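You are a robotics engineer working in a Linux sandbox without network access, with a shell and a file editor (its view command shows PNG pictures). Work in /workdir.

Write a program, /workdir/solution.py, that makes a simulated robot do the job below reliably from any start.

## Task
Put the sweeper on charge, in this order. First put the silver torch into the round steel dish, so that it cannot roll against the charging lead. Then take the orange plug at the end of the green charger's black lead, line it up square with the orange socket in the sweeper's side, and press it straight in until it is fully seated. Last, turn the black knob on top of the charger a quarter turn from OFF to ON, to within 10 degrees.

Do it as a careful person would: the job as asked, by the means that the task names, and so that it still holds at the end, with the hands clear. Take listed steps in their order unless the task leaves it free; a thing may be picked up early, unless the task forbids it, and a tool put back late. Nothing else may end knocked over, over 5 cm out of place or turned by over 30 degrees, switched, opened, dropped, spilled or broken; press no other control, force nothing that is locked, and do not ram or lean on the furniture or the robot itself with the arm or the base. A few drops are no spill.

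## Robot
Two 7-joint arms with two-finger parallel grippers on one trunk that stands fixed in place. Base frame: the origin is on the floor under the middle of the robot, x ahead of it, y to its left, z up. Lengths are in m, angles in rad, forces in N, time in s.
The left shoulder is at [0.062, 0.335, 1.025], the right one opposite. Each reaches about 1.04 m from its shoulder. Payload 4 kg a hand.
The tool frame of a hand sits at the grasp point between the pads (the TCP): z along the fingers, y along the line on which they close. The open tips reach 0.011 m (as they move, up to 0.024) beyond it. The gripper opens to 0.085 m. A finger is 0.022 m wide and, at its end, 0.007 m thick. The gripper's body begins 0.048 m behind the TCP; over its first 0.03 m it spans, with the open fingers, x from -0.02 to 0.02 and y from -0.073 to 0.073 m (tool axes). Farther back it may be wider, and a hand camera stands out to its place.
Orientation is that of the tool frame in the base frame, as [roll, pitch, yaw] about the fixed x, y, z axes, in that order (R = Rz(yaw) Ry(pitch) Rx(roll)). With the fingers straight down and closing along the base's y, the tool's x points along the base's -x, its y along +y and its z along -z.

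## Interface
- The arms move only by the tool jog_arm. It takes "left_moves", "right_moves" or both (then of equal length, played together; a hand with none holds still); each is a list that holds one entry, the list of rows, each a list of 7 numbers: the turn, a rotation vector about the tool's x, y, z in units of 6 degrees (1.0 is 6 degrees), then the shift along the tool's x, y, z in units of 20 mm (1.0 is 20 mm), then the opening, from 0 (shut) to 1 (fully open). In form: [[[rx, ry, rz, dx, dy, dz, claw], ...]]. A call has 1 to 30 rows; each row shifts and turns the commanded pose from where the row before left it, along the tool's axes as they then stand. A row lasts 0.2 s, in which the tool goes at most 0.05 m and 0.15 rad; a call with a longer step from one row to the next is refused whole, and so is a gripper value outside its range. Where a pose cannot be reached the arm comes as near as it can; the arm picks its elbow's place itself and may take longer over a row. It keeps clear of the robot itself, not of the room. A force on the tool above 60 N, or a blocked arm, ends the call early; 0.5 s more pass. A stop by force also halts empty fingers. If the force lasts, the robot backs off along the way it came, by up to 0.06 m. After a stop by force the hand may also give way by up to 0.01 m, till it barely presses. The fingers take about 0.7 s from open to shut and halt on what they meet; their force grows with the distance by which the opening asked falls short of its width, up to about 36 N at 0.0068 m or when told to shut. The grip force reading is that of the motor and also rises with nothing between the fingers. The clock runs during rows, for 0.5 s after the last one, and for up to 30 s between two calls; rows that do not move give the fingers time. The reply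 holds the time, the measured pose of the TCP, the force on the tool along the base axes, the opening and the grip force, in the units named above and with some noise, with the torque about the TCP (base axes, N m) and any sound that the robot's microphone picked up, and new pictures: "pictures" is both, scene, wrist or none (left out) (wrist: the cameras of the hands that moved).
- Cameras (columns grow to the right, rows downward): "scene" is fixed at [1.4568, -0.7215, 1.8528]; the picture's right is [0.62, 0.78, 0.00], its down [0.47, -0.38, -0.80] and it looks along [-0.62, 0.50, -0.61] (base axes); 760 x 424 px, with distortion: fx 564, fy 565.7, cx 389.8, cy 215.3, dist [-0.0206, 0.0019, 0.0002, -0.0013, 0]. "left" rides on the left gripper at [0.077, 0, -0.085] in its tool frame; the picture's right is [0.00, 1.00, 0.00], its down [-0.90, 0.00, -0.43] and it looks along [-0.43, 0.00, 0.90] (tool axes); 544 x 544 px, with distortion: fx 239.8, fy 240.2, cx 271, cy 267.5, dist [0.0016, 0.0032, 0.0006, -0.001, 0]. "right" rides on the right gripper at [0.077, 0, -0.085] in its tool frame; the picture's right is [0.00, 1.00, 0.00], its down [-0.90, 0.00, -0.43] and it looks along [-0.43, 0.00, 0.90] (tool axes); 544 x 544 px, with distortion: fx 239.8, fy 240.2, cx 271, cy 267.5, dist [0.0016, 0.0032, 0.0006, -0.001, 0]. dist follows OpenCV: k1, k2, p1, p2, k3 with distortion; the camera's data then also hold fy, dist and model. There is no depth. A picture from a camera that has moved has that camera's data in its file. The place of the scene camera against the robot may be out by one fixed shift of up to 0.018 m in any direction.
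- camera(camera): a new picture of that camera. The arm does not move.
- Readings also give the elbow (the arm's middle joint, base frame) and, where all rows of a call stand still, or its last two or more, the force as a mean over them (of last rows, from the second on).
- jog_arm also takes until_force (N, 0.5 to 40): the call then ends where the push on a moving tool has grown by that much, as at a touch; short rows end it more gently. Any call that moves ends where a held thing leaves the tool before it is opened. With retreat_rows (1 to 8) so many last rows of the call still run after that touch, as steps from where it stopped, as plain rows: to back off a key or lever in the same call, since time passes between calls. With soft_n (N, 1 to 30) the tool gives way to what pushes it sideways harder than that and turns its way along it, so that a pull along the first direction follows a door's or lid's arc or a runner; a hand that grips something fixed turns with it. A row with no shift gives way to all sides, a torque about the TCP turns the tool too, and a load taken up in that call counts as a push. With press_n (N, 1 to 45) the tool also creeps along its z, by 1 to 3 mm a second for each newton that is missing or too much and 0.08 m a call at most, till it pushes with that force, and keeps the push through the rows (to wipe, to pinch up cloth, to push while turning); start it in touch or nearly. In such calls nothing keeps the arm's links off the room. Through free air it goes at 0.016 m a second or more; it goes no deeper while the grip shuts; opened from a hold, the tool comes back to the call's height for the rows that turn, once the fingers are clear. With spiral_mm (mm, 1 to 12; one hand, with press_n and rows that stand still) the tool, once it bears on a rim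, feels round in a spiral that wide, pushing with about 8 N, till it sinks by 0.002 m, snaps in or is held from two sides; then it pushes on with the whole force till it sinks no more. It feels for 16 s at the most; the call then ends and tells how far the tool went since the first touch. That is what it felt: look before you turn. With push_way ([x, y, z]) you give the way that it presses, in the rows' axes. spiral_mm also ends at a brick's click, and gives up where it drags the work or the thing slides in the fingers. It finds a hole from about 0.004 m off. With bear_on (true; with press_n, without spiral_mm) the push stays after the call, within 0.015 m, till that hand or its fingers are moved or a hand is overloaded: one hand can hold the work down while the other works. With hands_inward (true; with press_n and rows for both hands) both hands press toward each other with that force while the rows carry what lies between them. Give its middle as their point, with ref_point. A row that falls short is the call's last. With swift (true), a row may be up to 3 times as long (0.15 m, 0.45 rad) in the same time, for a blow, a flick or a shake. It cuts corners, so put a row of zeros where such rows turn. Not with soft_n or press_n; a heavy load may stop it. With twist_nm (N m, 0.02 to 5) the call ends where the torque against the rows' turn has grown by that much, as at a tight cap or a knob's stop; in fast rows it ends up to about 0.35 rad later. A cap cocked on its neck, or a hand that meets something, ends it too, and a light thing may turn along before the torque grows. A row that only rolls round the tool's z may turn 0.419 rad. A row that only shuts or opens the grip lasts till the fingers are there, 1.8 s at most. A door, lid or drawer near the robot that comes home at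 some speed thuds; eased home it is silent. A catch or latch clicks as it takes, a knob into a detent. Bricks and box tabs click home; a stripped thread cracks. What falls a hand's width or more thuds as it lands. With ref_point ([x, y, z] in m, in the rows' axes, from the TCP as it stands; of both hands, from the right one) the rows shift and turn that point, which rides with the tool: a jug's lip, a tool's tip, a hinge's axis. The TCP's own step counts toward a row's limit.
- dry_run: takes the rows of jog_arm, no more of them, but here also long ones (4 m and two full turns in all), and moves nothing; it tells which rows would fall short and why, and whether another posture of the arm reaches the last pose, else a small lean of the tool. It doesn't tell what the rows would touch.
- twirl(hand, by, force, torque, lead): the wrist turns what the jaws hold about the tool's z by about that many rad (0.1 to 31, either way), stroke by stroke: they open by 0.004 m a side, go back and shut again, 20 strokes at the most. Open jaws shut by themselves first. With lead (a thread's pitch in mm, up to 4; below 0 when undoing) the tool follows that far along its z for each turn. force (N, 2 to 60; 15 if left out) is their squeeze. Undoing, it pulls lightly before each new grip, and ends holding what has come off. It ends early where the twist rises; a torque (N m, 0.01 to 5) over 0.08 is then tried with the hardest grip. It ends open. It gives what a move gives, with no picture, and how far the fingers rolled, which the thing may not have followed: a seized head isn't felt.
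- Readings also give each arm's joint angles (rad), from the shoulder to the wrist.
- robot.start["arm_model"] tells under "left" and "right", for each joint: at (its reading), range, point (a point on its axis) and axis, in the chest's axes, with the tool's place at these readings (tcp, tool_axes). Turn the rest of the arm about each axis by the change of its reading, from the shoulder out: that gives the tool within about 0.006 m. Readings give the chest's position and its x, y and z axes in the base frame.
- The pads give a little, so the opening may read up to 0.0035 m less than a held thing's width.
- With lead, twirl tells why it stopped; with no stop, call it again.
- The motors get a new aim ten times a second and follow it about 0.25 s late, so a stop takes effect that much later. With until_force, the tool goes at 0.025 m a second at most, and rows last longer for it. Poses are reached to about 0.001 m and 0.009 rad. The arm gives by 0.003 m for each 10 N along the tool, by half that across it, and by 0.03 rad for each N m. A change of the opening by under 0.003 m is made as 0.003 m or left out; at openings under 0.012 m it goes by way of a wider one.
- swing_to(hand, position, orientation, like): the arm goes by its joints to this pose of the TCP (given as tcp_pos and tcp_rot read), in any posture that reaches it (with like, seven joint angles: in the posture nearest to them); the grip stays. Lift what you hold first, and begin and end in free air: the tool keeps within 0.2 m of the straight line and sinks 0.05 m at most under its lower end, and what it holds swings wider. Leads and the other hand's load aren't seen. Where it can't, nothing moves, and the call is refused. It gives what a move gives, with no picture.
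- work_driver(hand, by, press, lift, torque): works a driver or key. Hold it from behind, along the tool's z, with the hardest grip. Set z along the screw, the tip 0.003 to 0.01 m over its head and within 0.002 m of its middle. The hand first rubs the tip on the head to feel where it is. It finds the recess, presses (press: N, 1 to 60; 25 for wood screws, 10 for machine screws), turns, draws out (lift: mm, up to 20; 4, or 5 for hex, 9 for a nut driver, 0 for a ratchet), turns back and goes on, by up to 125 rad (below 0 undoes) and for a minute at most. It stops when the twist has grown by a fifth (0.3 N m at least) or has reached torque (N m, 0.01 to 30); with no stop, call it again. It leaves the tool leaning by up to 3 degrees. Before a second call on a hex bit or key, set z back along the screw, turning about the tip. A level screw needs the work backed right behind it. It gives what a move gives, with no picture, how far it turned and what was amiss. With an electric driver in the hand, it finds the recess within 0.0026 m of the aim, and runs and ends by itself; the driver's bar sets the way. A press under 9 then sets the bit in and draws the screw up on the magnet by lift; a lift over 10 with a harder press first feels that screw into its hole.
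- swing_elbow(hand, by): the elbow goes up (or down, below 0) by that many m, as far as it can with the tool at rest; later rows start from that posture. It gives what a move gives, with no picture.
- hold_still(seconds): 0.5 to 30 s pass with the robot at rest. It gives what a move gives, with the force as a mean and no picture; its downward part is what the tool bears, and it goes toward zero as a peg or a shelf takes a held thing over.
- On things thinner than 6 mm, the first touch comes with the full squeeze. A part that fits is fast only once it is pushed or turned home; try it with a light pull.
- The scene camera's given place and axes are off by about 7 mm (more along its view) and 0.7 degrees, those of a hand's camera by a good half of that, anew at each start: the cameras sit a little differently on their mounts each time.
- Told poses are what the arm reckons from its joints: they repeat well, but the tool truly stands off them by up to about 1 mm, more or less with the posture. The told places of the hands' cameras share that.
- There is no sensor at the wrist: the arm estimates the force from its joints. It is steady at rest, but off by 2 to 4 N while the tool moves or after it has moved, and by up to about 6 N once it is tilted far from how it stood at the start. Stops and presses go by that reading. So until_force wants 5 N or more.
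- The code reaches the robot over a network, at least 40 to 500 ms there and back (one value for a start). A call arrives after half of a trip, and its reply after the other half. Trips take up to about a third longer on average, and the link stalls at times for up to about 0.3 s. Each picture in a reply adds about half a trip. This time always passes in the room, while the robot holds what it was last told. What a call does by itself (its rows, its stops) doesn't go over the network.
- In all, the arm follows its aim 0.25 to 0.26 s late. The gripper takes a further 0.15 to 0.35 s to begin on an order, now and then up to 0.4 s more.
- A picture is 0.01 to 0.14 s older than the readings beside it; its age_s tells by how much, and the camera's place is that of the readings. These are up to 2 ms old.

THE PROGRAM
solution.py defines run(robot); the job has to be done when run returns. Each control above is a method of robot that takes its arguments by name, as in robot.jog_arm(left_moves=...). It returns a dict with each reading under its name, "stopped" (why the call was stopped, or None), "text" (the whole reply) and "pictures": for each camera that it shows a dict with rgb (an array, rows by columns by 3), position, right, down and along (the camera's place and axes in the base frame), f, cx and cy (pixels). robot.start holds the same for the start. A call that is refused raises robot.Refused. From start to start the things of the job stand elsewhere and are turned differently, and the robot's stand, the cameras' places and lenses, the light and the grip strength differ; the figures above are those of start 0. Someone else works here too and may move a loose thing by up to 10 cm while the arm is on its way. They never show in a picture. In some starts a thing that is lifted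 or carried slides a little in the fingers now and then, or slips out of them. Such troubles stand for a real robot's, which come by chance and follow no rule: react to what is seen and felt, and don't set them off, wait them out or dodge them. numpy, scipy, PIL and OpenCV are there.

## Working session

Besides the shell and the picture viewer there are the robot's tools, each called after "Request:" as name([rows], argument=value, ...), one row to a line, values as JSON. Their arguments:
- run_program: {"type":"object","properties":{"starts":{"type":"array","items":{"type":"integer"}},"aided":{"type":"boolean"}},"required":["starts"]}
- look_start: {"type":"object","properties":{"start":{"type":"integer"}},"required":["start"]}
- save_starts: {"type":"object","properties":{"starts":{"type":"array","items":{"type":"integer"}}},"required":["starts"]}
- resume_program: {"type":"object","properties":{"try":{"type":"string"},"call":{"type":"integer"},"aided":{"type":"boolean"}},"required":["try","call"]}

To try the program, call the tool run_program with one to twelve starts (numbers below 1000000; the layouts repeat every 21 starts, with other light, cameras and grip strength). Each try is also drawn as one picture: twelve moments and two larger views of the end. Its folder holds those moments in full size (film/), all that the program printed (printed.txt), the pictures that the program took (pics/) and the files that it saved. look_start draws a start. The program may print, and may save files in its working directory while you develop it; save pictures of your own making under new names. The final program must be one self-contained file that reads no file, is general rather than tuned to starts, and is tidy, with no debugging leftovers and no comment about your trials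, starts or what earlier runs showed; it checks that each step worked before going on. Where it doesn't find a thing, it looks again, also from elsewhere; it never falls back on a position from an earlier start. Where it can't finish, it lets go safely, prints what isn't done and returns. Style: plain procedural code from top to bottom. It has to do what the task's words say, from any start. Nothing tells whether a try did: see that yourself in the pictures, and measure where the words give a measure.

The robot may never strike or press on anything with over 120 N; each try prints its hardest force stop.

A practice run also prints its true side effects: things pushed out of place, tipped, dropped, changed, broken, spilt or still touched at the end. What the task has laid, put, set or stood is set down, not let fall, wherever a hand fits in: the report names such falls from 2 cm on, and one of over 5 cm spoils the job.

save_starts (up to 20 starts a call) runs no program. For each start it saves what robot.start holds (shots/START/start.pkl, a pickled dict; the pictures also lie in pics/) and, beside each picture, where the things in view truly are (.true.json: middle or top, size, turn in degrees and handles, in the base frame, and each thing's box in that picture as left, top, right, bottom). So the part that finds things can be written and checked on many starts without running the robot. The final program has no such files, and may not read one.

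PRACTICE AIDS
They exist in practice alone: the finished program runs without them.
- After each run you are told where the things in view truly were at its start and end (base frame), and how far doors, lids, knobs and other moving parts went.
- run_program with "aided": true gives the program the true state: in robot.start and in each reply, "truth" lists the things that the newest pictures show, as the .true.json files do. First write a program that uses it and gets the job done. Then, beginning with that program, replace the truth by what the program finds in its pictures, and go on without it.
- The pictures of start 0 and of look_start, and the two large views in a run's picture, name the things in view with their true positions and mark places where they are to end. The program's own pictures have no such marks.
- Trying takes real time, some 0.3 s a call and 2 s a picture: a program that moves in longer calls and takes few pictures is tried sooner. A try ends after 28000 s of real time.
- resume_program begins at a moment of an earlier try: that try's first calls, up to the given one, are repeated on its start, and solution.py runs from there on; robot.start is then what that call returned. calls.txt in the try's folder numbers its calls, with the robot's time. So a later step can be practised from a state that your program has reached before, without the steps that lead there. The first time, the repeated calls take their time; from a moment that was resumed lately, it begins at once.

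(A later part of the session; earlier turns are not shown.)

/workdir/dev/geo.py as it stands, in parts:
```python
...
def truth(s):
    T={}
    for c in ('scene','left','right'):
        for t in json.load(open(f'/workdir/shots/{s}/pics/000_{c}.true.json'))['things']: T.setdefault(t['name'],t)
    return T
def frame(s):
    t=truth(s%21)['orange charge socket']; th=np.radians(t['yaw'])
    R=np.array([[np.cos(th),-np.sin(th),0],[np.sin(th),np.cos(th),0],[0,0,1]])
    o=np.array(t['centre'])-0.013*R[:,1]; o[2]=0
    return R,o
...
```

```bash
cd /workdir; cat > dev/p1_core.py <<'E'
"""Put the sweeper on charge: torch into the dish, plug into the socket, knob to ON."""
import cv2
import numpy as np
from scipy import ndimage, optimize
from scipy.spatial.transform import Rotation

HANDS = ("left", "right")
UP = np.array([0.0, 0.0, 1.0])

# Sizes of the things (m). An outline lists (place along the axis, radius).
BENCH_Z = 0.90
CHARGER_TOP_Z = 1.0
KNOB_TOP_Z = 1.02
DISH_RADIUS, DISH_RIM_Z, DISH_FLOOR_Z = 0.074, 0.942, 0.903
SOCKET_RIM_Z = 0.868
TORCH = np.array([(-0.0835, 0.0135), (-0.06, 0.0145), (0.024, 0.0155), (0.042, 0.022), (0.0835, 0.022)])
PLUG = np.array([(-0.045, 0.008), (-0.024, 0.018), (0.0199, 0.018), (0.02, 0.014), (0.045, 0.014)])
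SOCKET = np.array([(-0.033, 0.0207), (0.0, 0.0207)])
WRIST_TO_TCP = 0.3095

# All that is known during one run: the robot, its last readings and what was found.
now = {}
rng = np.random.default_rng(1)


class Trouble(Exception):
    """A step did not work."""


# ---------------------------------------------------------------- geometry

def unit(v):
    v = np.asarray(v, float)
    return v / np.maximum(np.linalg.norm(v, axis=-1, keepdims=True), 1e-12)


def level(angle):
    """The level direction with this bearing."""
    angle = np.asarray(angle, float)
    return np.stack([np.cos(angle), np.sin(angle), np.zeros_like(angle)], -1)


def bearing(v):
    return np.arctan2(v[..., 1], v[..., 0])


def wrapped(angle):
    return (angle + np.pi) % (2 * np.pi) - np.pi


def tool_axes(z, x):
    """Rotation matrices with this z and with x as near to the given one as can be."""
    z, x = np.broadcast_arrays(unit(z), np.asarray(x, float))
    x = unit(x - z * np.sum(x * z, -1, keepdims=True))
    return np.stack([x, np.cross(z, x), z], -1)


def turn(vector):
    return Rotation.from_rotvec(vector).as_matrix()


def turn_between(start, end):
    """The rotation vector, in base axes, that takes one orientation to another."""
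    return Rotation.from_matrix(end @ np.swapaxes(start, -1, -2)).as_rotvec()


def combinations(*lists):
    return [g.ravel() for g in np.meshgrid(*lists, indexing="ij")]


# ---------------------------------------------------------------- the arms' kinematics

def read_arm(model, chest):
    axis = unit(model["axis"])
    low, high = np.array(model["range"]).T
    return {"at": np.array(model["at"]), "low": low, "high": high, "axis": axis,
            "skew": np.array([np.cross(np.eye(3), a) for a in axis]),
            "point": np.array(model["point"]) + chest, "tcp": np.array(model["tcp"]) + chest,
            "tool": tool_axes(model["tool_axes"][2], model["tool_axes"][0])}


def chain(hand, q):
    """Tool place, tool axes, joint places and joint axes for each row of joint angles."""
    arm = now["arms"][hand]
    change = np.atleast_2d(q) - arm["at"]
    rot, shift = np.eye(3)[None], np.zeros((len(change), 3))
    points, axes = np.empty((2, len(change), 7, 3))
    for i, skew in enumerate(arm["skew"]):
        points[:, i] = rot @ arm["point"][i] + shift
        axes[:, i] = rot @ arm["axis"][i]
        angle = change[:, i, None, None]
        rot = rot @ (np.eye(3) + np.sin(angle) * skew + (1 - np.cos(angle)) * (skew @ skew))
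        shift = points[:, i] - rot @ arm["point"][i]
    return rot @ arm["tcp"] + shift, rot @ arm["tool"], points, axes


def solve(hand, q, place, rot, rounds):
    """Move the joints by least steps toward the tool poses; also gives the error left."""
    arm = now["arms"][hand]
    for k in range(rounds + 1):
        tcp, tool, points, axes = chain(hand, q)
        error = np.hstack([place - tcp, 0.3 * turn_between(tool, rot)])
        if k == rounds:
            return q, np.linalg.norm(error, axis=1)
        slope = np.concatenate([np.cross(axes, tcp[:, None] - points), 0.3 * axes], 2)
        square = np.swapaxes(slope, 1, 2) @ slope + 2e-4 * np.eye(6)
        step = (slope @ np.linalg.solve(square, error[..., None]))[..., 0]
        step *= np.minimum(1, 0.35 / (np.abs(step).max(1, keepdims=True) + 1e-9))
        q = np.clip(q + step, arm["low"], arm["high"])


def postures(hand, place, rot, each):
    """Several postures for every tool pose: the angles and the pose that each belongs to."""
    arm = now["arms"][hand]
    which = np.repeat(np.arange(len(place)), each)
    place, rot = place[which], rot[which]
    out = place - WRIST_TO_TCP * rot[:, :, 2] - arm["point"][1]
    facing = bearing(np.cross(arm["axis"][1], UP))
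    q = rng.uniform([-0.5, 0.3, -0.7, 1.0, -2.4, -1.2, -2.6], [0.5, 0.9, 0.7, 1.8, 2.4, 1.6, 2.6], (len(which), 7))
    q[:, 0] += wrapped(arm["at"][0] + (bearing(out) - facing) * arm["axis"][0, 2])
    q[::each] = joints(hand)
    q, _ = solve(hand, q, place, rot, 14)
    q[:, 4::2] = np.where(np.abs(q[:, 4::2]) >= arm["high"][4::2], -0.95 * q[:, 4::2], q[:, 4::2])
    q, error = solve(hand, q, place, rot, 14)
    return q[error < 5e-4], which[error < 5e-4]


# ---------------------------------------------------------------- keeping clear

def finger_reach(width):
    """How far the finger tips stand beyond the TCP."""
    return 0.024 - 0.057 + np.sqrt(0.057 ** 2 - (width / 2 - 0.0065) ** 2)


def hand_balls(width):
    """Balls (x, y, z, radius) in the tool frame that cover the hand, margin included."""
    tip, half = finger_reach(width), width / 2
    balls = [(0, 0, -0.265, 0.058), (0, 0, -0.215, 0.054), (0, 0, -0.165, 0.052), (0, 0, -0.12, 0.047),
             (0, 0, -0.07, 0.027), (0.085, 0, -0.094, 0.033)]
    for side in (-1, 1):
        balls += [(0.06, side * 0.028, -0.148, 0.032), (-0.044, side * 0.008, -0.09, 0.023),
                  (0, side * (0.03 + 0.3 * width), -0.06, 0.024), (0, side * (half + 0.012), tip - 0.05, 0.021)]
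        balls += [(x, side * (half + y), tip - z, 0.002)
                  for x in (-0.011, 0.011) for y, z in ((0.007, 0), (0.008, 0.012), (0.009, 0.025))]
    return np.array(balls)


def hand_in_room(place, rot, balls):
    return place[:, None] + balls[:, :3] @ np.swapaxes(rot, 1, 2)


def link_balls(points):
    """Balls along upper arm and forearm: their middles and radii, margin included."""
    upper, fore = np.linspace(0.3, 1, 6)[:, None], np.linspace(0.2, 1, 5)[:, None]
    middles = np.concatenate([points[:, 1, None] * (1 - upper) + points[:, 3, None] * upper,
                              points[:, 3, None] * (1 - fore) + points[:, 5, None] * fore], 1)
    return middles, np.array([0.06, 0.06, 0.06, 0.06, 0.068, 0.075, 0.066, 0.058, 0.056, 0.058, 0.064])


def block(origin, angle, low, high):
    """An upright box, given by two corners in a frame with this origin and bearing."""
    rot, low, high = turn(UP * angle), np.array(low), np.array(high)
    return "block", np.array([origin[0], origin[1], 0]) + rot @ (low + high) / 2, rot, (high - low) / 2


def rod(start, end, radius):
    return "rod", np.asarray(start, float), np.asarray(end, float), radius


def distance_to(thing, points):
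    kind, middle, other, size = thing
    d = points - middle
    if kind == "block":
        d = np.abs(d @ other) - size
        return np.linalg.norm(np.maximum(d, 0), axis=-1) + np.minimum(d.max(-1), 0)
    if kind == "rod":
        along = other - middle
        share = np.clip(d @ along / (along @ along), 0, 1)
        return np.linalg.norm(d - share[..., None] * along, axis=-1) - size
    return np.hypot(np.hypot(d[..., 0], d[..., 1]) - other, np.maximum(d[..., 2], 0)) - size


def obstacles(hand, without=()):
    """The robot's own parts and all that is known of the room, but for the things named."""
    other = HANDS[hand == "left"]
    tcp, tool, points, _ = (x[0] for x in chain(other, joints(other)))
    own = now["arms"][hand]["point"]
    things = [block((0, 0), 0, (-0.12, -0.46, 0.8), (0.18, 0.46, 0.9)), rod((0, 0, 0.9), (0, 0, 1.9), 0.05),
              rod((0, 0, 1.6), (0, 0, 1.9), 0.12), rod(own[0], own[1], 0.05), rod(points[0], points[1], 0.06),
              rod(points[1], points[3], 0.07), rod(points[3], points[5], 0.07),
              rod(points[5], tcp - 0.04 * tool[:, 2], 0.09)]
    for name, parts in now["room"].items():
        if name not in without:
            things += parts
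    return things


def gaps(middles, radii, things):
    return np.min([distance_to(thing, middles) for thing in things], 0) - radii


def ease_of_gaps(gap, radii):
    """1 with room to spare, 0 at the margin, below 0 in touch. Finger tips may come close."""
    return np.minimum(gap / np.where(radii > 0.01, 0.025, 0.002), 1).min(-1)


def ease_of_posture(hand, q, width, things):
    arm = now["arms"][hand]
    tcp, tool, points, _ = chain(hand, q)
    balls = hand_balls(width)
    links, link_radii = link_balls(points)
    radii = np.concatenate([link_radii, balls[:, 3]])
    gap = gaps(np.concatenate([links, hand_in_room(tcp, tool, balls)], 1), radii, things)
    travel_left = np.minimum(q - arm["low"], arm["high"] - q).min(1)
    return np.minimum(ease_of_gaps(gap, radii), (travel_left - 0.04) / 0.25)


def ease_of_pose(hand, place, rot, width, things):
    """A quick rating of tool poses, by the wrist's distance and the hand's room alone."""
    stretch = np.linalg.norm(place - WRIST_TO_TCP * rot[:, :, 2] - now["arms"][hand]["point"][1], axis=1)
    ease = np.minimum(np.minimum((0.729 - stretch) / 0.025, (stretch - 0.26) / 0.04), 1)
    balls, near = hand_balls(width), ease > 0
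    if near.any():
        gap = gaps(hand_in_room(place[near], rot[near], balls), balls[:, 3], things)
        ease[near] = np.minimum(ease[near], ease_of_gaps(gap, balls[:, 3]))
    return ease


def rehearse(hand, q, legs, things):
    """Play straight moves (place, rot, width) from each posture; gives their ease and end postures."""
    q = np.array(q, ndmin=2)
    ease = np.ones(len(q))
    for place, rot, width in legs:
        start, tool, _, _ = chain(hand, q)
        shift, twist = place - start, turn_between(tool, rot)
        steps = int(max(np.linalg.norm(shift, axis=1).max() / 0.02, np.linalg.norm(twist, axis=1).max() / 0.08)) + 1
        for share in np.arange(1, steps + 1) / steps:
            live = ease > -2
            if not live.any():
                return ease, q
            goal = start[live] + share * shift[live], turn(share * twist[live]) @ tool[live]
            after, error = solve(hand, q[live], *goal, 3)
            smooth = (0.45 - np.abs(after - q[live]).max(1)) / 0.2
            ease[live] = np.min([ease[live], ease_of_posture(hand, after, width, things),
                                 smooth, (0.002 - error) / 0.001], 0)
            q[live] = after
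    return ease, q


def best_course(hand, legs, worth, things, each=12):
    """Of several courses, each a row in every leg, choose one and the posture to begin it in."""
    q, which = postures(hand, legs[0][0], legs[0][1], each)
    free = ease_of_posture(hand, q, legs[0][2], things) > 0
    q, which = q[free], which[free]
    if not len(q):
        return None
    ease, _ = rehearse(hand, q, [(place[which], rot[which], width) for place, rot, width in legs], things)
    score = ease + worth[which] - 0.04 * np.abs(q - joints(hand)).max(1) - 0.08 * np.abs(q[:, 2])
    best = np.argmax(np.where(ease > 0, score, -np.inf))
    if ease[best] <= 0:
        return None
    return {"hand": hand, "q": q[best], "index": which[best], "ease": ease[best], "score": score[best],
            "poses": [(place[which[best]], rot[which[best]]) for place, rot, _ in legs]}


def joint_route(hand, goal, things):
    """Postures that lead to the goal with free straight joint moves between them."""
    arm, start, width = now["arms"][hand], joints(hand), opening(hand)
    least = min(0.3, ease_of_posture(hand, np.array([start, goal]), width, things).min() - 0.05)

    def free(a, b):
        steps = np.linspace(a, b, int(np.abs(b - a).max() / 0.05) + 2)
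        return ease_of_posture(hand, steps, width, things).min() >= least

    if free(start, goal):
        return [goal]
    upright = np.array([0, 0.1, 0, 1.1, 0, 1.5, 0])
    for spread in (0.15, 0.35, 0.7, 1.2):
        lifts = rng.uniform(0, 0.9, (150, 1)) * [0, 1, 1, 1, 0, 0.5, 0]
        vias = [end + lifts * (upright - end) + rng.normal(0, spread, (150, 7)) * [1, 0.5, 1, 0.5, 1, 1, 1]
                for end in (start, (start + goal) / 2, goal)]
        vias = np.clip(np.vstack(vias), arm["low"] + 0.15, arm["high"] - 0.15)
        vias = vias[ease_of_posture(hand, vias, width, things) > 0.6]
        vias = vias[np.argsort(np.linalg.norm(vias - start, axis=1) + np.linalg.norm(vias - goal, axis=1))][:70]
        outward, inward = [], []
        for via in vias:
            from_start, to_goal = free(start, via), free(via, goal)
            if from_start and to_goal:
                return [via, goal]
            outward += [via] * int(from_start)
            inward += [via] * int(to_goal)
        for first in outward[:10]:
            for second in inward[:10]:
                if free(first, second):
                    return [first, second, goal]
    raise Trouble("no free way for the %s arm" % hand)


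# ---------------------------------------------------------------- moving

def joints(hand):
    return np.array(now["state"][hand + "_joint angles"])


def opening(hand):
    return float(np.clip(now["state"][hand + "_width"], 0, 0.085))


def pose(hand):
    state = now["state"]
    return np.array(state[hand + "_tcp_pos"]), Rotation.from_euler("xyz", state[hand + "_tcp_rot"]).as_matrix()


def force(hand):
    return np.array(now["state"][hand + "_wrist_force"])


def jog(hand, rows, **options):
    """Send rows of (turn, shift) in tool axes with the opening last asked; tells why it stopped."""
    claw = now["width"][hand] / 0.085
    rows = [[*map(float, twist / np.radians(6)), *map(float, shift / 0.02), float(claw)] for twist, shift in rows]
    for first in range(0, len(rows), 30):
        try:
            now["state"] = now["robot"].jog_arm(**{hand + "_moves": [rows[first:first + 30]]}, **options)
        except now["robot"].Refused as refusal:
            raise Trouble("a move was refused: %s" % refusal)
        if now["state"]["stopped"]:
            return now["state"]["stopped"]
    return None


def rest(hand, count, **options):
    return jog(hand, [(np.zeros(3), np.zeros(3))] * count, **options)


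def set_fingers(hand, width):
    now["width"][hand] = min(width, 0.085)
    rest(hand, 3)


def glide(hand, poses, step=0.025, **options):
    """Take the tool along straight lines through the poses; tells why it stopped early."""
    here, tool = pose(hand)
    rows = []
    for place, rot in poses:
        twist = tool.T @ turn_between(tool, rot)
        count = int(max(np.linalg.norm(place - here) / step, np.linalg.norm(twist) / min(0.1, 5 * step))) + 1
        rows += [(twist / count, (tool @ turn(twist * k / count)).T @ (place - here) / count) for k in range(count)]
        here, tool = place, rot
    return jog(hand, rows, **options)


def go(hand, poses, step=0.025):
    """Glide through free air and check that the tool arrived."""
    stopped = glide(hand, poses, step)
    if stopped or np.linalg.norm(pose(hand)[0] - poses[-1][0]) > 0.006:
        raise Trouble("the %s hand fell short (%s)" % (hand, stopped))


def travel(hand, goal):
    """Swing the arm by its joints into a posture, round all that is known."""
    start = joints(hand)
    for q in joint_route(hand, goal, obstacles(hand)):
        for part in np.linspace(start, q, int(np.abs(q - start)[:6].max() / 1.0) + 2)[1:]:
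            place, rot, _, _ = chain(hand, part)
            angles = Rotation.from_matrix(rot[0]).as_euler("xyz")
            try:
                now["state"] = now["robot"].swing_to(hand=hand, position=place[0].tolist(),
                                                     orientation=angles.tolist(), like=part.tolist())
            except now["robot"].Refused as refusal:
                raise Trouble("a swing was refused: %s" % refusal)
            if now["state"]["stopped"] or np.abs(joints(hand) - part).max() > 0.25:
                raise Trouble("the %s arm did not get there (%s)" % (hand, now["state"]["stopped"]))
        start = q


# ---------------------------------------------------------------- the room

def note_charger(knob, angle):
    """The charger is screwed to a corner of the bench; tall things stand at that end."""
    now["knob"], now["angle"] = knob, angle
    now["room"]["bench"] = [block(knob, angle, (-0.15, -0.09, 0.6), (0.65, 1.15, BENCH_Z)),
                            block(knob, angle, (0.13, -0.09, BENCH_Z), (0.29, 0.14, 1.05)),
                            block(knob, angle, (-0.15, 0.85, BENCH_Z), (0.65, 1.15, 1.2))]
    now["room"]["charger"] = [block(knob, angle, (-0.125, -0.11, BENCH_Z), (0.058, 0.095, CHARGER_TOP_Z))]
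    now["room"]["knob"] = [rod((*knob[:2], CHARGER_TOP_Z), (*knob[:2], 1.005), 0.02)]


def note_socket(rim):
    """The socket stands off the sweeper's side, under the cab's door and its handle."""
    now["socket"], angle = rim, now["angle"]
    now["room"]["sweeper"] = [block(rim, angle, (-1.2, 0.047, 0), (0.18, 1.0, 1.2)),
                              block(rim, angle, (-1.2, 0.005, 1.13), (0.375, 1.0, 2.1)),
                              block(rim, angle, (-1.2, 0.005, 1.0), (-0.07, 1.0, 1.13)),
                              block(rim, angle, (-1.2, -0.07, 0), (-0.33, 1.0, 1.1)),
                              block(rim, angle, (0.32, -0.04, 1.24), (0.375, 0.01, 1.5))]
    now["room"]["socket"] = [block(rim, angle, (-0.026, -0.026, rim[2] - 0.04), (0.026, 0.05, rim[2]))]


def note_dish(middle):
    now["dish"] = np.array([middle[0], middle[1], DISH_RIM_Z])
    now["room"]["dish"] = [("ring", now["dish"] - 0.003 * UP, DISH_RADIUS - 0.003, 0.003)]


def note_lying(name, middle, axis, outline):
    now[name] = middle, axis
    radius = outline[:, 1].max()
    now["room"][name] = [rod(middle + (outline[0, 0] + radius / 2) * axis,
                             middle + (outline[-1, 0] - radius / 2) * axis, radius)]


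E
cat > dev/p3_torchplan.py <<'E'
# ---------------------------------------------------------------- planning for the torch

def grip_pose(middle, axis, spot, lean, bite, flip, roll):
    """The tool's pose on a rod: `spot` along its axis, leaning toward its front, rolled round it.

    The pads reach `bite` past the axis; `flip` tells toward which end the camera stands.
    """
    spot, lean, bite, flip, roll = (np.asarray(x, float)[..., None] for x in (spot, lean, bite, flip, roll))
    side = unit(np.cross(UP, axis))
    above = np.cos(roll) * np.cross(axis, side) + np.sin(roll) * side
    height = 0.0232 * np.cos(lean) + 0.011 * np.abs(np.sin(lean)) - bite
    rot = tool_axes(np.sin(lean) * axis - np.cos(lean) * above, flip * (np.cos(lean) * axis + np.sin(lean) * above))
    return middle + spot * axis + height * above, rot


def torch_on_bench(x, y, angle):
    """Middle and axis (toward the head) of a torch that lies on the bench."""
    x, y, angle = np.broadcast_arrays(x, y, angle)
    return np.stack([x, y, np.full(x.shape, BENCH_Z + 0.019)], -1), unit(level(angle) + 0.06 * UP)


def torch_in_dish(angle):
    """The torch is longer than the dish: its head lies on the floor, its tail on the rim."""
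    slope, ahead = 0.27, level(angle)
    axis = np.cos(slope) * ahead - np.sin(slope) * UP
    edge = now["dish"] + 0.049 * ahead + (DISH_FLOOR_Z - DISH_RIM_Z) * UP
    return edge + TORCH[-1, 1] * (np.sin(slope) * ahead + np.cos(slope) * UP) - TORCH[-1, 0] * axis, axis


def torch_grips():
    """Ways to hold the torch (spot, lean, bite, flip) in which neither end meets the palm, and their worth."""
    grips = np.column_stack(combinations([-0.048, -0.03, -0.012, 0.006], np.radians([-54, -42, -30, -15, 0, 15, 30, 42, 54, 61]),
                                         [0.012, 0.007], [-1, 1]))
    spot, lean, bite, flip = grips.T
    behind = np.where(lean > 0, spot - TORCH[0, 0], TORCH[-1, 0] - spot)
    fits = ((np.abs(lean) < 0.6) | ((lean > 0) & (behind < 0.04)) | (np.abs(lean) < 0.8)) & (flip * lean > -0.3)
    worth = -6 * np.abs(spot - 0.01) - 0.25 * np.abs(lean) - 60 * (0.012 - bite)
    return grips[fits], worth[fits]


def rate_grips(hand, middles, axes, grips, rolls, width, things):
    """For each pose of the torch and each grip: the best rating over the rolls, and that roll."""
    i, j, roll = combinations(np.arange(len(middles)), np.arange(len(grips)), rolls)
    ease = ease_of_pose(hand, *grip_pose(middles[i], axes[i], *grips[j].T, roll), width, things)
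    rating = np.where(ease > 0, ease - 0.6 * np.abs(roll), -9).reshape(len(middles), len(grips), len(rolls))
    return rating.max(2), np.array(rolls)[rating.argmax(2)]


def pick_legs(place, rot):
    """From the look at the torch down to the grip."""
    return [(place - 0.09 * rot[..., 2] + 0.035 * UP, rot, 0.06), (place - 0.035 * rot[..., 2] + 0.015 * UP, rot, 0.05),
            (place, rot, 0.048)]


def carry_legs(place, rot, goal, goal_rot, height):
    """From the grip up to a height, over to the goal, down, and away with open fingers."""
    lifted = np.concatenate([place[..., :2], np.maximum(place[..., 2:] + 0.015, height)], -1)
    over = np.concatenate([goal[..., :2], np.maximum(goal[..., 2:] + 0.015, height)], -1)
    return [(lifted, rot, 0.03), (over, goal_rot, 0.03), (goal, goal_rot, 0.046),
            (goal - 0.07 * goal_rot[..., 2] + 0.04 * UP, goal_rot, 0.046)]


def plan_carry(hand, torch, goals, goal_worth, height):
    """The best way for one hand to take the torch and lay it in one of the goal poses."""
    things = obstacles(hand, without=("torch",))
    grips, worth = torch_grips()
    skews = np.array([0, -0.25, 0.25])
    axes = turn(skews[:, None] * UP) @ torch[1]
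    take, take_roll = np.empty((2, len(skews), len(grips)))
    for spot in np.unique(grips[:, 0]):
        at = grips[:, 0] == spot
        take[:, at], take_roll[:, at] = rate_grips(hand, torch[0] + spot * (torch[1] - axes), axes, grips[at],
                                                   [0, -0.15, 0.15, -0.3, 0.3], 0.048, things)
    take -= 3 * np.abs(skews)[:, None]
    usable = np.flatnonzero(take.max(0) > -5)
    if not len(usable):
        return None
    skew, grips, worth = take.argmax(0)[usable], grips[usable], worth[usable]
    take, take_roll = take[skew, usable], take_roll[skew, usable]
    lay, lay_roll = rate_grips(hand, *goals, grips, [0, -0.25, 0.25], 0.046, things)
    swing = np.abs(wrapped(bearing(goals[1]) - bearing(torch[1])))
    extra = worth + (goal_worth - 0.12 * swing)[:, None]
    rating = np.minimum(take, lay) + 0.3 * (take + lay) + extra
    i, j = np.unravel_index(np.argsort(-(rating + rng.uniform(0, 0.15, rating.shape)), None)[:36], rating.shape)
    i, j = i[rating[i, j] > -5], j[rating[i, j] > -5]
    if not len(i):
        return None
    axis = axes[skew[j]]
    place, rot = grip_pose(torch[0] + grips[j, :1] * (torch[1] - axis), axis, *grips[j].T, take_roll[j])
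    goal, goal_rot = grip_pose(goals[0][i], goals[1][i], *grips[j].T, lay_roll[i, j])
    legs = pick_legs(place, rot) + carry_legs(place, rot, goal, goal_rot, height)
    extra = extra[i, j] - 0.6 * (np.abs(take_roll[j]) + np.abs(lay_roll[i, j])) - 3 * np.abs(skews[skew[j]])
    plan = best_course(hand, legs, extra, things)
    if plan:
        i, j = i[plan["index"]], j[plan["index"]]
        plan.update(grip=grips[j], skew=skews[skew[j]], roll=take_roll[j], lay_roll=lay_roll[i, j],
                    goal=(goals[0][i], goals[1][i]), height=height)
    return plan


def best_of(plans):
    return max((plan for plan in plans if plan), key=lambda plan: plan["score"], default=None)


def plan_into_dish(torch):
    goals = torch_in_dish(np.radians(np.arange(0, 360, 12)))
    return best_of(plan_carry(hand, torch, goals, np.zeros(len(goals[0])), 0.99) for hand in HANDS)


def plan_turn_on_bench(torch, is_bare):
    """Lay the torch down on bare bench so that a hand can then bring it into the dish."""
    dx, dy, angle = combinations(np.arange(-0.12, 0.121, 0.03), np.arange(-0.12, 0.121, 0.03), np.radians(np.arange(0, 360, 15)))
    middles, axes = torch_on_bench(torch[0][0] + dx, torch[0][1] + dy, angle)
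    spots = np.linspace(-0.07, 0.07, 6)[:, None]
    free = np.ones(len(middles), bool)
    for share in (1, 0.66, 0.33):
        axis = level(bearing(torch[1]) + share * wrapped(angle - bearing(torch[1])))
        line = (torch[0] + share * (middles - torch[0]))[:, None] + spots * axis[:, None]
        free &= np.linalg.norm((line - now["dish"])[..., :2], axis=-1).min(1) > DISH_RADIUS + 0.02 + 0.025 * share
        free &= gaps(line + 0.03 * UP, 0.025, now["room"]["bench"][1:] + now["room"]["charger"]).min(1) > 0.02 * share
    free &= is_bare(middles[:, None] + spots * axes[:, None]).all(1)
    middles, axes = middles[free], axes[free]
    if not len(middles):
        return None
    grips, worth = torch_grips()
    grips, worth = grips[grips[:, 2] > 0.01], worth[grips[:, 2] > 0.01]
    goal_worth = np.full(len(middles), -9.0)
    for hand in HANDS:
        things, shoulder = obstacles(hand, without=("torch",)), now["arms"][hand]["point"][1]
        lay = rate_grips(hand, *torch_in_dish(np.radians(np.arange(0, 360, 12))), grips, [0], 0.046, things)[0].max(0)
        if lay.max() > 0:
            take = rate_grips(hand, middles, axes, grips[lay > 0], [0], 0.048, things)[0]
            ready = (np.minimum(take, lay[lay > 0]) + worth[lay > 0]).max(1)
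            askew = np.abs(wrapped(bearing(axes) - bearing(middles - shoulder)))
            goal_worth = np.maximum(goal_worth, np.maximum(ready, -1.5) - np.where(ready > -1.5, 0.15, 1.0) * askew)
    goal_worth -= 2 * np.linalg.norm(middles - torch[0], axis=1)
    return best_of(plan_carry(hand, torch, (middles, axes), goal_worth, 0.95) for hand in HANDS)


E
cat > dev/t_torchplan.py <<'E'
import sys,time,geo,numpy as np
np.set_printoptions(precision=2,suppress=True,linewidth=170)
exec(open('p1_core.py').read()+open('p3_torchplan.py').read())
def init(s):
    st=geo.start(s); T=geo.truth(s); W,o=geo.frame(s)
    now.clear(); now.update(state=dict(st),room={},arms={h:read_arm(st['arm_model'][h],np.array(st['chest position'])) for h in HANDS},width={h:.085 for h in HANDS})
    note_charger(np.array(T['charger switch']['centre']),np.arctan2(W[1,0],W[0,0])); note_socket(o+UP*0.868); note_dish(T['steel parts dish']['centre'])
    note_lying('plug',np.array(T['orange charge plug']['centre']),W[:,1],PLUG)
    return T,W,o
def show(p): return None if p is None else f"{p['hand']} ease {p['ease']:.2f} sc {p['score']:.2f} grip {p['grip']*[1000,57.3,1000,1]} skew {p['skew']} roll {p['roll']},{p['lay_roll']} goalyaw {np.degrees(bearing(p['goal'][1])):.0f} q {p['q']}"
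if __name__=='__main__':
  for s in map(int,sys.argv[1:]):
    T,W,o=init(s); t=T['torch']
    def bare(P):
        L=(P-o)@W; return ~((L[...,0]<0.5)&(L[...,1]<-0.25))&(L[...,0]>0.42)
    torch=torch_on_bench(*t['centre'][:2],np.radians(t['yaw'])); t0=time.time()
    print(s,'yaw',t['yaw'])
    for k in range(4):
        p=plan_into_dish(torch); print('   dish',show(p),round(time.time()-t0,1))
        if p and p['score']>-0.5: break
        p=plan_turn_on_bench(torch,bare); print('   turn',show(p),p and p['goal'][0],round(time.time()-t0,1))
        if not p: break
        torch=p['goal']
E
cd dev; python3 t_torchplan.py $(seq 0 20)
```

```text
0 yaw -56.0
   dish left ease 0.05 sc -0.72 grip [-48.  61.  12.   1.] skew 0.0 roll 0.0,0.0 goalyaw -12 q [ 0.21  0.97 -0.06  1.04 -1.34  0.64  1.71] 0.4
   turn left ease 0.37 sc -0.90 grip [-48.  54.  12.   1.] skew 0.0 roll 0.0,0.0 goalyaw -45 q [ 0.29  0.97  0.07  0.88 -1.08  0.73  1.35] [ 0.9  -0.16  0.92] 2.6
   dish left ease 0.04 sc -0.72 grip [-48.  61.  12.   1.] skew 0.0 roll 0.0,0.0 goalyaw -12 q [ 0.24  0.88 -0.21  1.25 -1.65  0.29  1.99] 3.1
   turn left ease 0.60 sc -0.65 grip [-48.  54.  12.   1.] skew 0.0 roll 0.0,0.0 goalyaw -30 q [ 0.39  0.86  0.07  1.11 -1.13  0.44  1.29] [ 0.9  -0.16  0.92] 5.1
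   dish left ease 0.05 sc -0.71 grip [-48.  61.  12.   1.] skew 0.0 roll 0.0,0.0 goalyaw -12 q [ 0.51  0.82 -0.03  1.36 -0.09 -0.17  0.11] 5.5
   turn right ease 0.62 sc -0.43 grip [ 6. 42. 12.  1.] skew 0.0 roll -0.15,0.0 goalyaw -30 q [ 0.43  0.89 -0.02  0.83 -2.42 -0.94  1.83] [ 0.87 -0.16  0.92] 7.3
   dish left ease 0.05 sc -0.70 grip [-48.  61.  12.   1.] skew 0.0 roll 0.0,0.0 goalyaw -12 q [ 0.54  0.77 -0.02  1.47 -0.16 -0.23  0.15] 7.7
   turn right ease 0.64 sc -0.27 grip [ 6. 42. 12.  1.] skew 0.0 roll 0.0,0.0 goalyaw -30 q [ 0.54  0.93  0.11  0.74 -2.5  -1.09  1.94] [ 0.87 -0.16  0.92] 9.8
1 yaw -62.0
   dish left ease 0.60 sc -0.16 grip [-48.  54.  12.   1.] skew 0.0 roll 0.0,0.0 goalyaw -12 q [ 0.24  0.91  0.22  1.01 -1.28  0.95  1.59] 0.6
2 yaw 26.0
   dish left ease 0.72 sc 0.44 grip [ 6. 30. 12.  1.] skew 0.0 roll 0.0,0.0 goalyaw 36 q [-0.09  0.33  0.11  1.63  0.19  0.62 -0.39] 1.8
3 yaw -5.0
   dish left ease 0.65 sc -0.44 grip [-48.  54.   7.   1.] skew 0.0 roll 0.15,0.0 goalyaw 0 q [ 0.77  0.89  0.01  1.05 -2.06 -0.55  1.62] 0.8
4 yaw 122.0
   dish None 0.0
   turn right ease 0.38 sc -1.91 grip [  6. -15.   7.  -1.] skew 0.0 roll 0.3,-0.25 goalyaw -60 q [ 0.4   1.07  1.09  0.16 -0.91  1.65 -1.28] [ 0.74 -0.13  0.92] 1.7
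   dish None 1.7
   turn left ease 0.66 sc -0.35 grip [ 6. 30. 12.  1.] skew 0.0 roll 0.0,0.0 goalyaw -45 q [ 0.53  0.87  0.28  0.69 -0.6   1.16  0.77] [ 0.74 -0.13  0.92] 5.4
   dish right ease 0.05 sc -0.82 grip [-48.  61.  12.   1.] skew 0.0 roll 0.0,0.0 goalyaw 0 q [ 0.82  0.97 -0.17  1.06 -1.9  -1.55  1.09] 5.6
   turn left ease 0.67 sc -0.32 grip [ 6. 30. 12.  1.] skew 0.0 roll 0.0,0.0 goalyaw -45 q [ 0.64  0.79  0.3   0.85 -0.45  0.98  0.45] [ 0.74 -0.13  0.92] 8.4
   dish right ease 0.02 sc -0.87 grip [-48.  61.  12.   1.] skew 0.0 roll 0.0,0.0 goalyaw 0 q [ 0.87  0.96 -0.06  1.06  1.16  1.5  -2.03] 8.6
   turn left ease 0.66 sc -0.32 grip [ 6. 30. 12.  1.] skew 0.0 roll 0.0,0.0 goalyaw -45 q [ 0.55  0.79  0.05  0.84 -0.23  0.95  0.35] [ 0.74 -0.13  0.92] 11.4
5 yaw 45.0
   dish None 0.0
   turn right ease 0.59 sc 0.17 grip [ 6. 30. 12.  1.] skew 0.0 roll 0.0,0.0 goalyaw -15 q [ 0.13  0.74  0.16  0.95 -0.57  1.07  0.93] [ 0.81 -0.14  0.92] 1.7
   dish left ease 0.60 sc -0.10 grip [-48.  54.  12.   1.] skew 0.0 roll 0.0,0.0 goalyaw -12 q [ 0.89  0.68  0.18  1.48 -1.78 -0.34  1.42] 2.7
6 yaw 172.0
   dish left ease 0.75 sc 0.34 grip [  6. -30.  12.  -1.] skew 0.0 roll 0.0,0.0 goalyaw -132 q [-0.43  0.69  0.09  0.95 -0.36  1.14  0.72] 1.6
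7 yaw 73.0
   dish None 0.0
   turn right ease 0.57 sc -0.55 grip [ 6. 30. 12.  1.] skew 0.0 roll 0.15,0.0 goalyaw 0 q [ 0.02  0.95  0.03  0.54 -0.55  1.36  1.34] [ 0.83 -0.1   0.92] 2.2
   dish right ease 0.05 sc -0.73 grip [-48.  61.  12.   1.] skew 0.0 roll 0.0,0.0 goalyaw 24 q [ 0.62  0.58  0.08  1.89 -0.96 -0.59  0.57] 2.3
   turn right ease 0.65 sc -0.26 grip [ 6. 30. 12.  1.] skew 0.0 roll 0.0,0.0 goalyaw 0 q [ 0.54  0.76  0.35  0.93 -0.07  0.93 -0.32] [ 0.83 -0.1   0.92] 4.6
   dish right ease 0.05 sc -0.70 grip [-48.  61.  12.   1.] skew 0.0 roll 0.0,0.0 goalyaw 12 q [ 0.51  0.58 -0.08  1.89 -0.99 -0.65  0.65] 4.7
   turn right ease 0.64 sc -0.26 grip [ 6. 30. 12.  1.] skew 0.0 roll 0.0,0.0 goalyaw 0 q [ 0.45  0.75  0.15  0.93  0.12  0.93 -0.42] [ 0.83 -0.1   0.92] 7.1
   dish right ease 0.05 sc -0.70 grip [-48.  61.  12.   1.] skew 0.0 roll 0.0,0.0 goalyaw 12 q [ 0.51  0.58 -0.07  1.89 -0.99 -0.65  0.65] 7.2
   turn right ease 0.64 sc -0.26 grip [ 6. 30. 12.  1.] skew 0.0 roll 0.0,0.0 goalyaw 0 q [ 0.43  0.75  0.11  0.93  0.16  0.93 -0.44] [ 0.83 -0.1   0.92] 9.3
8 yaw 136.0
   dish None 0.0
   turn right ease 0.67 sc -1.55 grip [  6. -42.   7.  -1.] skew 0.25 roll 0.3,0.0 goalyaw 150 q [ 0.73  0.95  0.89  0.81  2.71 -0.92  2.29] [ 0.84 -0.11  0.92] 0.8
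   dish left ease 0.23 sc -0.11 grip [  6. -42.  12.  -1.] skew 0.0 roll 0.0,0.0 goalyaw 168 q [ 0.5   0.89  0.01  0.72 -0.02  0.86  0.03] 1.5
9 yaw 45.0
   dish None 0.0
   turn right ease 0.61 sc 0.20 grip [ 6. 30. 12.  1.] skew 0.0 roll 0.0,0.0 goalyaw -15 q [ 0.25  0.87  0.42  0.72 -0.76  1.21  0.89] [ 0.84 -0.11  0.92] 1.4
   dish left ease 0.60 sc -0.13 grip [-48.  54.  12.   1.] skew 0.0 roll 0.0,0.0 goalyaw 0 q [ 0.93  0.71  0.41  1.48 -2.03 -0.15  1.63] 1.9
10 yaw -176.0
   dish left ease 0.74 sc 0.42 grip [  6. -15.  12.  -1.] skew 0.0 roll 0.0,0.0 goalyaw -120 q [-0.18  0.81  0.03  0.62 -0.04  1.51  0.13] 1.4
11 yaw 21.0
   dish right ease 0.02 sc -1.90 grip [-48.  54.   7.   1.] skew -0.25 roll 0.3,0.0 goalyaw 24 q [ 0.63  0.53  0.24  1.81  1.88  0.38 -1.94] 0.1
   turn right ease 0.72 sc -0.06 grip [ 6. 30. 12.  1.] skew 0.0 roll 0.0,0.0 goalyaw 0 q [ 0.18  0.72  0.02  0.98 -0.16  0.88  0.26] [ 0.84 -0.12  0.92] 3.1
   dish right ease 0.60 sc -0.09 grip [-48.  54.  12.   1.] skew 0.0 roll 0.0,0.0 goalyaw 12 q [ 0.41  0.54 -0.1   1.77  1.82  0.46 -2.09] 3.6
12 yaw 162.0
   dish right ease 0.23 sc -0.08 grip [  6. -42.  12.  -1.] skew 0.0 roll 0.0,0.0 goalyaw 180 q [ 0.34  0.84 -0.27  0.84  0.76  1.07 -1.02] 0.8
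13 yaw -36.0
   dish right ease 0.45 sc -0.34 grip [-48.  54.  12.   1.] skew 0.0 roll 0.0,0.0 goalyaw 0 q [ 0.63  0.88 -0.02  1.08 -2.02 -1.13  1.38] 0.7
14 yaw 138.0
   dish right ease 0.43 sc -0.47 grip [  6. -42.   7.  -1.] skew 0.0 roll 0.3,0.0 goalyaw 180 q [ 0.49  0.95  0.09  0.62 -2.64 -1.11  1.71] 1.2
15 yaw 49.0
   dish right ease 0.12 sc -1.78 grip [-48.  54.   7.   1.] skew 0.25 roll -0.15,0.0 goalyaw 36 q [-0.33  1.15  0.02  0.47  2.11 -1.52 -1.72] 0.2
   turn right ease 0.74 sc 0.14 grip [ 6. 30. 12.  1.] skew 0.0 roll 0.15,0.0 goalyaw -15 q [ 0.01  0.84  0.02  0.75 -0.41  1.08  1.  ] [ 0.87 -0.17  0.92] 2.3
   dish right ease 0.60 sc -0.09 grip [-48.  54.  12.   1.] skew 0.0 roll 0.0,0.0 goalyaw 0 q [ 0.68  0.65  0.24  1.56  1.29  0.53 -1.84] 3.2
16 yaw 144.0
   dish left ease 0.23 sc -0.10 grip [  6. -42.  12.  -1.] skew 0.0 roll 0.0,0.0 goalyaw 156 q [ 0.43  0.87 -0.02  0.76 -0.13  0.85  0.24] 1.5
17 yaw -37.0
   dish left ease 0.60 sc -0.14 grip [-48.  54.  12.   1.] skew 0.0 roll 0.0,0.0 goalyaw 0 q [ 0.37  0.71 -0.02  1.43 -1.47  0.22  1.62] 1.0
18 yaw 90.0
   dish left ease 0.73 sc 0.30 grip [ 6. 30. 12.  1.] skew 0.0 roll 0.0,0.25 goalyaw 72 q [ 0.2   1.    0.46  0.43  0.2   1.72 -1.48] 1.5
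19 yaw -71.0
   dish None 0.1
   turn right ease 0.80 sc -1.42 grip [ 6. 42.  7.  1.] skew 0.25 roll -0.3,0.0 goalyaw -30 q [ 0.52  1.08  0.01  0.44  0.78  1.34 -1.69] [ 0.86 -0.14  0.92] 1.7
   dish right ease 0.05 sc -0.73 grip [-48.  61.  12.   1.] skew 0.0 roll 0.0,0.0 goalyaw 12 q [ 0.66  0.88 -0.13  1.23  1.4   1.16 -1.99] 2.0
   turn right ease 0.80 sc -0.02 grip [ 6. 42. 12.  1.] skew 0.0 roll 0.0,0.0 goalyaw -30 q [ 0.52  0.91 -0.04  0.77  0.79  1.14 -1.29] [ 0.86 -0.14  0.92] 4.2
   dish right ease 0.05 sc -0.73 grip [-48.  61.  12.   1.] skew 0.0 roll 0.0,0.0 goalyaw 12 q [ 0.64  0.89 -0.18  1.23  1.43  1.18 -1.99] 4.5
   turn right ease 0.81 sc -0.03 grip [ 6. 42. 12.  1.] skew 0.0 roll 0.0,0.0 goalyaw -30 q [ 0.6   0.91  0.18  0.78  0.59  1.09 -1.22] [ 0.86 -0.14  0.92] 6.8
   dish right ease 0.05 sc -0.72 grip [-48.  61.  12.   1.] skew 0.0 roll 0.0,0.0 goalyaw 12 q [ 0.79  0.88  0.12  1.24  1.24  1.03 -1.95] 7.0
   turn right ease 0.80 sc -0.02 grip [ 6. 42. 12.  1.] skew 0.0 roll 0.0,0.0 goalyaw -30 q [ 0.55  0.91  0.03  0.77  0.73  1.13 -1.27] [ 0.86 -0.14  0.92] 9.3
20 yaw -7.0
   dish right ease 0.29 sc -0.46 grip [-48.  54.  12.   1.] skew 0.0 roll 0.0,0.0 goalyaw 12 q [ 0.85  0.62  0.62  1.72 -1.66 -0.16  1.12] 0.4
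```

```bash
cd /workdir/dev; python3 - <<'E'
s=open('p3_torchplan.py').read()
old=s[s.index('def carry_legs'):s.index('def plan_carry')]
new='''def carry_legs(place, rot, grip, goal, roll, height):
    """From the grip up, level over to the goal at this height, down, and away with open fingers."""
    middle, axis = goal
    end, end_rot = grip_pose(middle, axis, *grip, roll)
    over, over_rot = grip_pose(middle * [1, 1, 0] + height * UP, level(bearing(axis)), *grip, roll)
    lifted = place + (height - BENCH_Z - 0.019) * UP
    return [(lifted, rot, 0.03), (over, over_rot, 0.03), (end + 0.008 * UP, end_rot, 0.03), (end, end_rot, 0.044),
            (end - 0.07 * end_rot[..., 2] + 0.03 * UP, end_rot, 0.044)]


'''
s=s.replace(old,new)
s=s.replace('''    goal, goal_rot = grip_pose(goals[0][i], goals[1][i], *grips[j].T, lay_roll[i, j])
    legs = pick_legs(place, rot) + carry_legs(place, rot, goal, goal_rot, height)
''','''    legs = pick_legs(place, rot) + carry_legs(place, rot, grips[j].T, (goals[0][i], goals[1][i]), lay_roll[i, j], height)
''')
s=s.replace("slope, ahead = 0.27","slope, ahead = 0.25")
s=s.replace("rate_grips(hand, *goals, grips, [0, -0.25, 0.25], 0.046, things)","rate_grips(hand, *goals, grips, rolls, 0.044, things)")
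s=s.replace("def plan_carry(hand, torch, goals, goal_worth, height)","def plan_carry(hand, torch, goals, goal_worth, rolls, height)")
s=s.replace("np.zeros(len(goals[0])), 0.99)","np.zeros(len(goals[0])), DISH_ROLLS, 0.976)").replace("goal_worth, 0.95)","goal_worth, [0, -0.2, 0.2], 0.94)")
s=s.replace("grips, [0], 0.046, things)","grips, DISH_ROLLS, 0.044, things)")
s=s.replace("def grip_pose","DISH_ROLLS = [0, -0.3, 0.3, -0.55, 0.55, -0.8, 0.8]\n\n\ndef grip_pose",1)
s=s.replace("[-54, -42, -30, -15, 0, 15, 30, 42, 54, 61]","[-44, -30, -15, 0, 15, 30, 44, 53, 57]")
open('p3_torchplan.py','w').write(s)
E
python3 t_torchplan.py $(seq 0 20) | cut -c1-112
```

```text
0 yaw -56.0
   dish left ease 0.40 sc -0.74 grip [-48.  57.   7.   1.] skew 0.0 roll -0.15,0.0 goalyaw -12 q [ 0.27  0.9  -0
   turn left ease 0.39 sc -1.81 grip [-48.  53.  12.   1.] skew 0.0 roll 0.0,0.0 goalyaw -30 q [ 0.3   0.97  0.0
   dish right ease 0.56 sc -0.55 grip [-48.  57.   7.   1.] skew 0.0 roll 0.0,0.0 goalyaw 12 q [ 0.68  0.9   0.0
   turn right ease 0.63 sc -1.33 grip [-12.  44.  12.   1.] skew 0.0 roll 0.0,0.0 goalyaw -30 q [ 0.55  0.97  0.
   dish right ease 0.56 sc -0.57 grip [-48.  57.   7.   1.] skew 0.0 roll 0.0,0.0 goalyaw 12 q [ 0.85  0.93  0.4
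   turn right ease 0.63 sc -1.33 grip [-12.  44.  12.   1.] skew 0.0 roll 0.0,0.0 goalyaw -30 q [ 0.58  0.98  0.
   dish right ease 0.56 sc -0.57 grip [-48.  57.   7.   1.] skew 0.0 roll 0.0,0.0 goalyaw 12 q [ 0.49  0.94 -0.3
   turn right ease 0.63 sc -1.33 grip [-12.  44.  12.   1.] skew 0.0 roll 0.0,0.0 goalyaw -30 q [ 0.56  0.97  0.
1 yaw -62.0
   dish left ease 0.59 sc -0.44 grip [-48.  53.   7.   1.] skew 0.0 roll 0.0,0.0 goalyaw -12 q [ 0.16  0.91  0.0
2 yaw 26.0
   dish left ease 0.72 sc 0.44 grip [ 6. 30. 12.  1.] skew 0.0 roll 0.0,0.0 goalyaw 36 q [-0.11  0.33  0.09  1.6
3 yaw -5.0
   dish left ease 0.65 sc -0.43 grip [-48.  53.   7.   1.] skew 0.0 roll 0.15,0.0 goalyaw 0 q [ 0.77  0.89  0.02
4 yaw 122.0
   dish None 0.1
   turn None None 0.4
5 yaw 45.0
   dish None 0.0
   turn right ease 0.55 sc -0.54 grip [ 6. 30. 12.  1.] skew 0.0 roll 0.0,0.2 goalyaw 105 q [ 0.02  0.74 -0.1   
   dish None 2.1
   turn left ease 0.64 sc -0.15 grip [  6. -30.  12.  -1.] skew 0.0 roll 0.15,0.0 goalyaw 135 q [ 0.44  0.93  0.
   dish None 5.0
   turn left ease 0.65 sc -0.01 grip [  6. -30.  12.  -1.] skew 0.0 roll 0.0,0.0 goalyaw 135 q [ 0.53  0.88  0.0
   dish None 7.5
   turn left ease 0.65 sc -0.01 grip [  6. -30.  12.  -1.] skew 0.0 roll 0.0,0.0 goalyaw 135 q [ 0.5   0.88 -0.0
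6 yaw 172.0
   dish left ease 0.74 sc 0.30 grip [  6. -30.  12.  -1.] skew 0.0 roll 0.0,0.0 goalyaw -120 q [-0.55  0.71 -0.1
7 yaw 73.0
   dish None 0.0
   turn None None 0.8
8 yaw 136.0
   dish None 0.1
   turn right ease 0.62 sc -1.65 grip [  6. -44.   7.  -1.] skew 0.25 roll 0.3,0.0 goalyaw 165 q [ 0.39  0.87 -0
   dish None 1.1
   turn right ease 0.64 sc -0.27 grip [  6. -44.  12.  -1.] skew 0.0 roll 0.0,0.0 goalyaw 165 q [ 0.56  0.89  0.
   dish None 3.2
   turn right ease 0.64 sc -0.24 grip [  6. -44.  12.  -1.] skew 0.0 roll 0.0,0.0 goalyaw 165 q [ 0.53  0.89  0.
   dish None 5.2
   turn right ease 0.65 sc -0.25 grip [  6. -44.  12.  -1.] skew 0.0 roll 0.0,0.0 goalyaw 165 q [ 0.6   0.89  0.
9 yaw 45.0
   dish None 0.0
   turn right ease 0.61 sc -1.38 grip [ 6. 30. 12.  1.] skew 0.0 roll 0.0,0.0 goalyaw -30 q [ 0.25  0.87  0.42  
   dish left ease 0.64 sc -0.39 grip [-48.  53.   7.   1.] skew 0.0 roll 0.0,0.0 goalyaw 0 q [ 0.5   0.59 -0.03 
10 yaw -176.0
   dish left ease 0.79 sc 0.41 grip [  6. -15.  12.  -1.] skew 0.0 roll 0.0,0.0 goalyaw -120 q [ 0.02  0.85  0.7
11 yaw 21.0
   dish right ease 0.02 sc -1.88 grip [-48.  53.   7.   1.] skew -0.25 roll 0.3,0.0 goalyaw 24 q [ 0.32  0.54 -0
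   turn right ease 0.55 sc -0.68 grip [ 6. 30. 12.  1.] skew 0.0 roll 0.0,0.2 goalyaw 105 q [ 0.11  0.73 -0.14  
   dish None 4.8
   turn left ease 0.38 sc -0.30 grip [  6. -44.  12.  -1.] skew 0.0 roll 0.0,0.0 goalyaw 120 q [ 0.31  0.93  0.0
   dish None 8.0
   turn right ease 0.79 sc 0.04 grip [  6. -30.  12.  -1.] skew 0.0 roll 0.15,0.0 goalyaw 135 q [ 0.59  0.93  0.
   dish None 11.5
   turn right ease 0.78 sc 0.15 grip [  6. -30.  12.  -1.] skew 0.0 roll 0.0,0.0 goalyaw 135 q [ 0.51  0.98 -0.1
12 yaw 162.0
   dish None 0.6
   turn right ease 0.76 sc -0.01 grip [  6. -44.  12.  -1.] skew 0.0 roll 0.0,0.0 goalyaw 150 q [ 0.39  0.81 -0.
   dish None 2.3
   turn right ease 0.79 sc 0.06 grip [  6. -44.  12.  -1.] skew 0.0 roll 0.0,0.0 goalyaw 150 q [ 0.51  0.95  0.0
   dish None 5.1
   turn right ease 0.79 sc 0.06 grip [  6. -44.  12.  -1.] skew 0.0 roll 0.0,0.0 goalyaw 150 q [ 0.51  0.95  0.0
   dish None 8.1
   turn right ease 0.78 sc 0.04 grip [  6. -44.  12.  -1.] skew 0.0 roll 0.0,0.0 goalyaw 150 q [ 0.44  0.96 -0.2
13 yaw -36.0
   dish right ease 0.46 sc -0.31 grip [-48.  44.  12.   1.] skew 0.0 roll 0.0,0.0 goalyaw 12 q [ 0.55  0.87 -0.0
14 yaw 138.0
   dish None 0.6
   turn right ease 0.62 sc -0.77 grip [  6. -44.   7.  -1.] skew 0.0 roll 0.3,0.0 goalyaw 165 q [ 0.51  0.94  0.
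   dish None 2.6
   turn right ease 0.62 sc -0.31 grip [  6. -44.  12.  -1.] skew 0.0 roll 0.15,0.0 goalyaw 165 q [ 0.39  0.8   0
   dish None 4.7
   turn right ease 0.63 sc -0.34 grip [  6. -44.  12.  -1.] skew 0.0 roll 0.15,0.0 goalyaw 165 q [ 0.43  0.8   0
   dish None 6.5
   turn right ease 0.63 sc -0.34 grip [  6. -44.  12.  -1.] skew 0.0 roll 0.15,0.0 goalyaw 165 q [ 0.43  0.8   0
15 yaw 49.0
   dish right ease 0.12 sc -1.07 grip [-12.  44.   7.   1.] skew 0.0 roll -0.15,0.55 goalyaw 48 q [-0.3   0.98 -
   turn right ease 0.55 sc -0.81 grip [ 6. 30. 12.  1.] skew 0.0 roll 0.15,0.2 goalyaw 105 q [ 0.06  0.84  0.17 
   dish None 4.0
   turn left ease 0.65 sc -0.04 grip [  6. -44.  12.  -1.] skew 0.0 roll 0.0,0.0 goalyaw 120 q [ 0.33  0.96 -0.0
   dish None 6.9
   turn right ease 0.80 sc 0.05 grip [  6. -30.  12.  -1.] skew 0.0 roll 0.15,0.0 goalyaw 135 q [ 0.54  0.88  0.
   dish None 11.3
   turn right ease 0.80 sc 0.16 grip [  6. -30.  12.  -1.] skew 0.0 roll 0.0,0.0 goalyaw 135 q [ 0.47  0.92 -0.1
16 yaw 144.0
   dish None 0.8
   turn left ease 0.68 sc -0.12 grip [  6. -44.  12.  -1.] skew 0.0 roll 0.0,0.0 goalyaw 150 q [ 0.59  0.85  0.3
   dish None 3.4
   turn left ease 0.69 sc -0.11 grip [  6. -44.  12.  -1.] skew 0.0 roll 0.0,0.0 goalyaw 150 q [ 0.66  0.84  0.4
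   dish None 6.0
   turn left ease 0.68 sc -0.11 grip [  6. -44.  12.  -1.] skew 0.0 roll 0.0,0.0 goalyaw 150 q [ 0.6   0.83  0.3
   dish None 8.6
   turn left ease 0.68 sc -0.11 grip [  6. -44.  12.  -1.] skew 0.0 roll 0.0,0.0 goalyaw 150 q [ 0.58  0.83  0.2
17 yaw -37.0
   dish left ease 0.64 sc -0.39 grip [-48.  53.   7.   1.] skew 0.0 roll 0.0,0.0 goalyaw 0 q [ 0.42  0.7   0.07 
18 yaw 90.0
   dish left ease 0.73 sc 0.27 grip [-12.  30.  12.   1.] skew 0.0 roll 0.0,0.0 goalyaw 36 q [ 0.19  1.01  0.31 
19 yaw -71.0
   dish None 0.0
   turn None None 0.2
20 yaw -7.0
   dish right ease 0.59 sc -0.53 grip [-48.  53.   7.   1.] skew 0.0 roll 0.15,0.0 goalyaw 12 q [ 0.45  0.61 -0.
   turn left ease 0.54 sc -1.25 grip [ 6. 44.  7.  1.] skew 0.0 roll 0.3,-0.2 goalyaw -90 q [ 0.64  0.93  0.05  
   dish None 3.4
   turn right ease 0.55 sc -0.22 grip [-12. -44.  12.  -1.] skew 0.0 roll 0.0,0.0 goalyaw -90 q [-0.03  1.09  0.
   dish None 6.5
   turn right ease 0.61 sc -0.16 grip [  6. -15.  12.  -1.] skew 0.0 roll -0.15,-0.2 goalyaw -90 q [ 0.27  0.9  
   dish None 10.0
   turn right ease 0.55 sc -0.22 grip [-12. -44.  12.  -1.] skew 0.0 roll 0.0,0.0 goalyaw -90 q [-0.05  1.09 -0.
```

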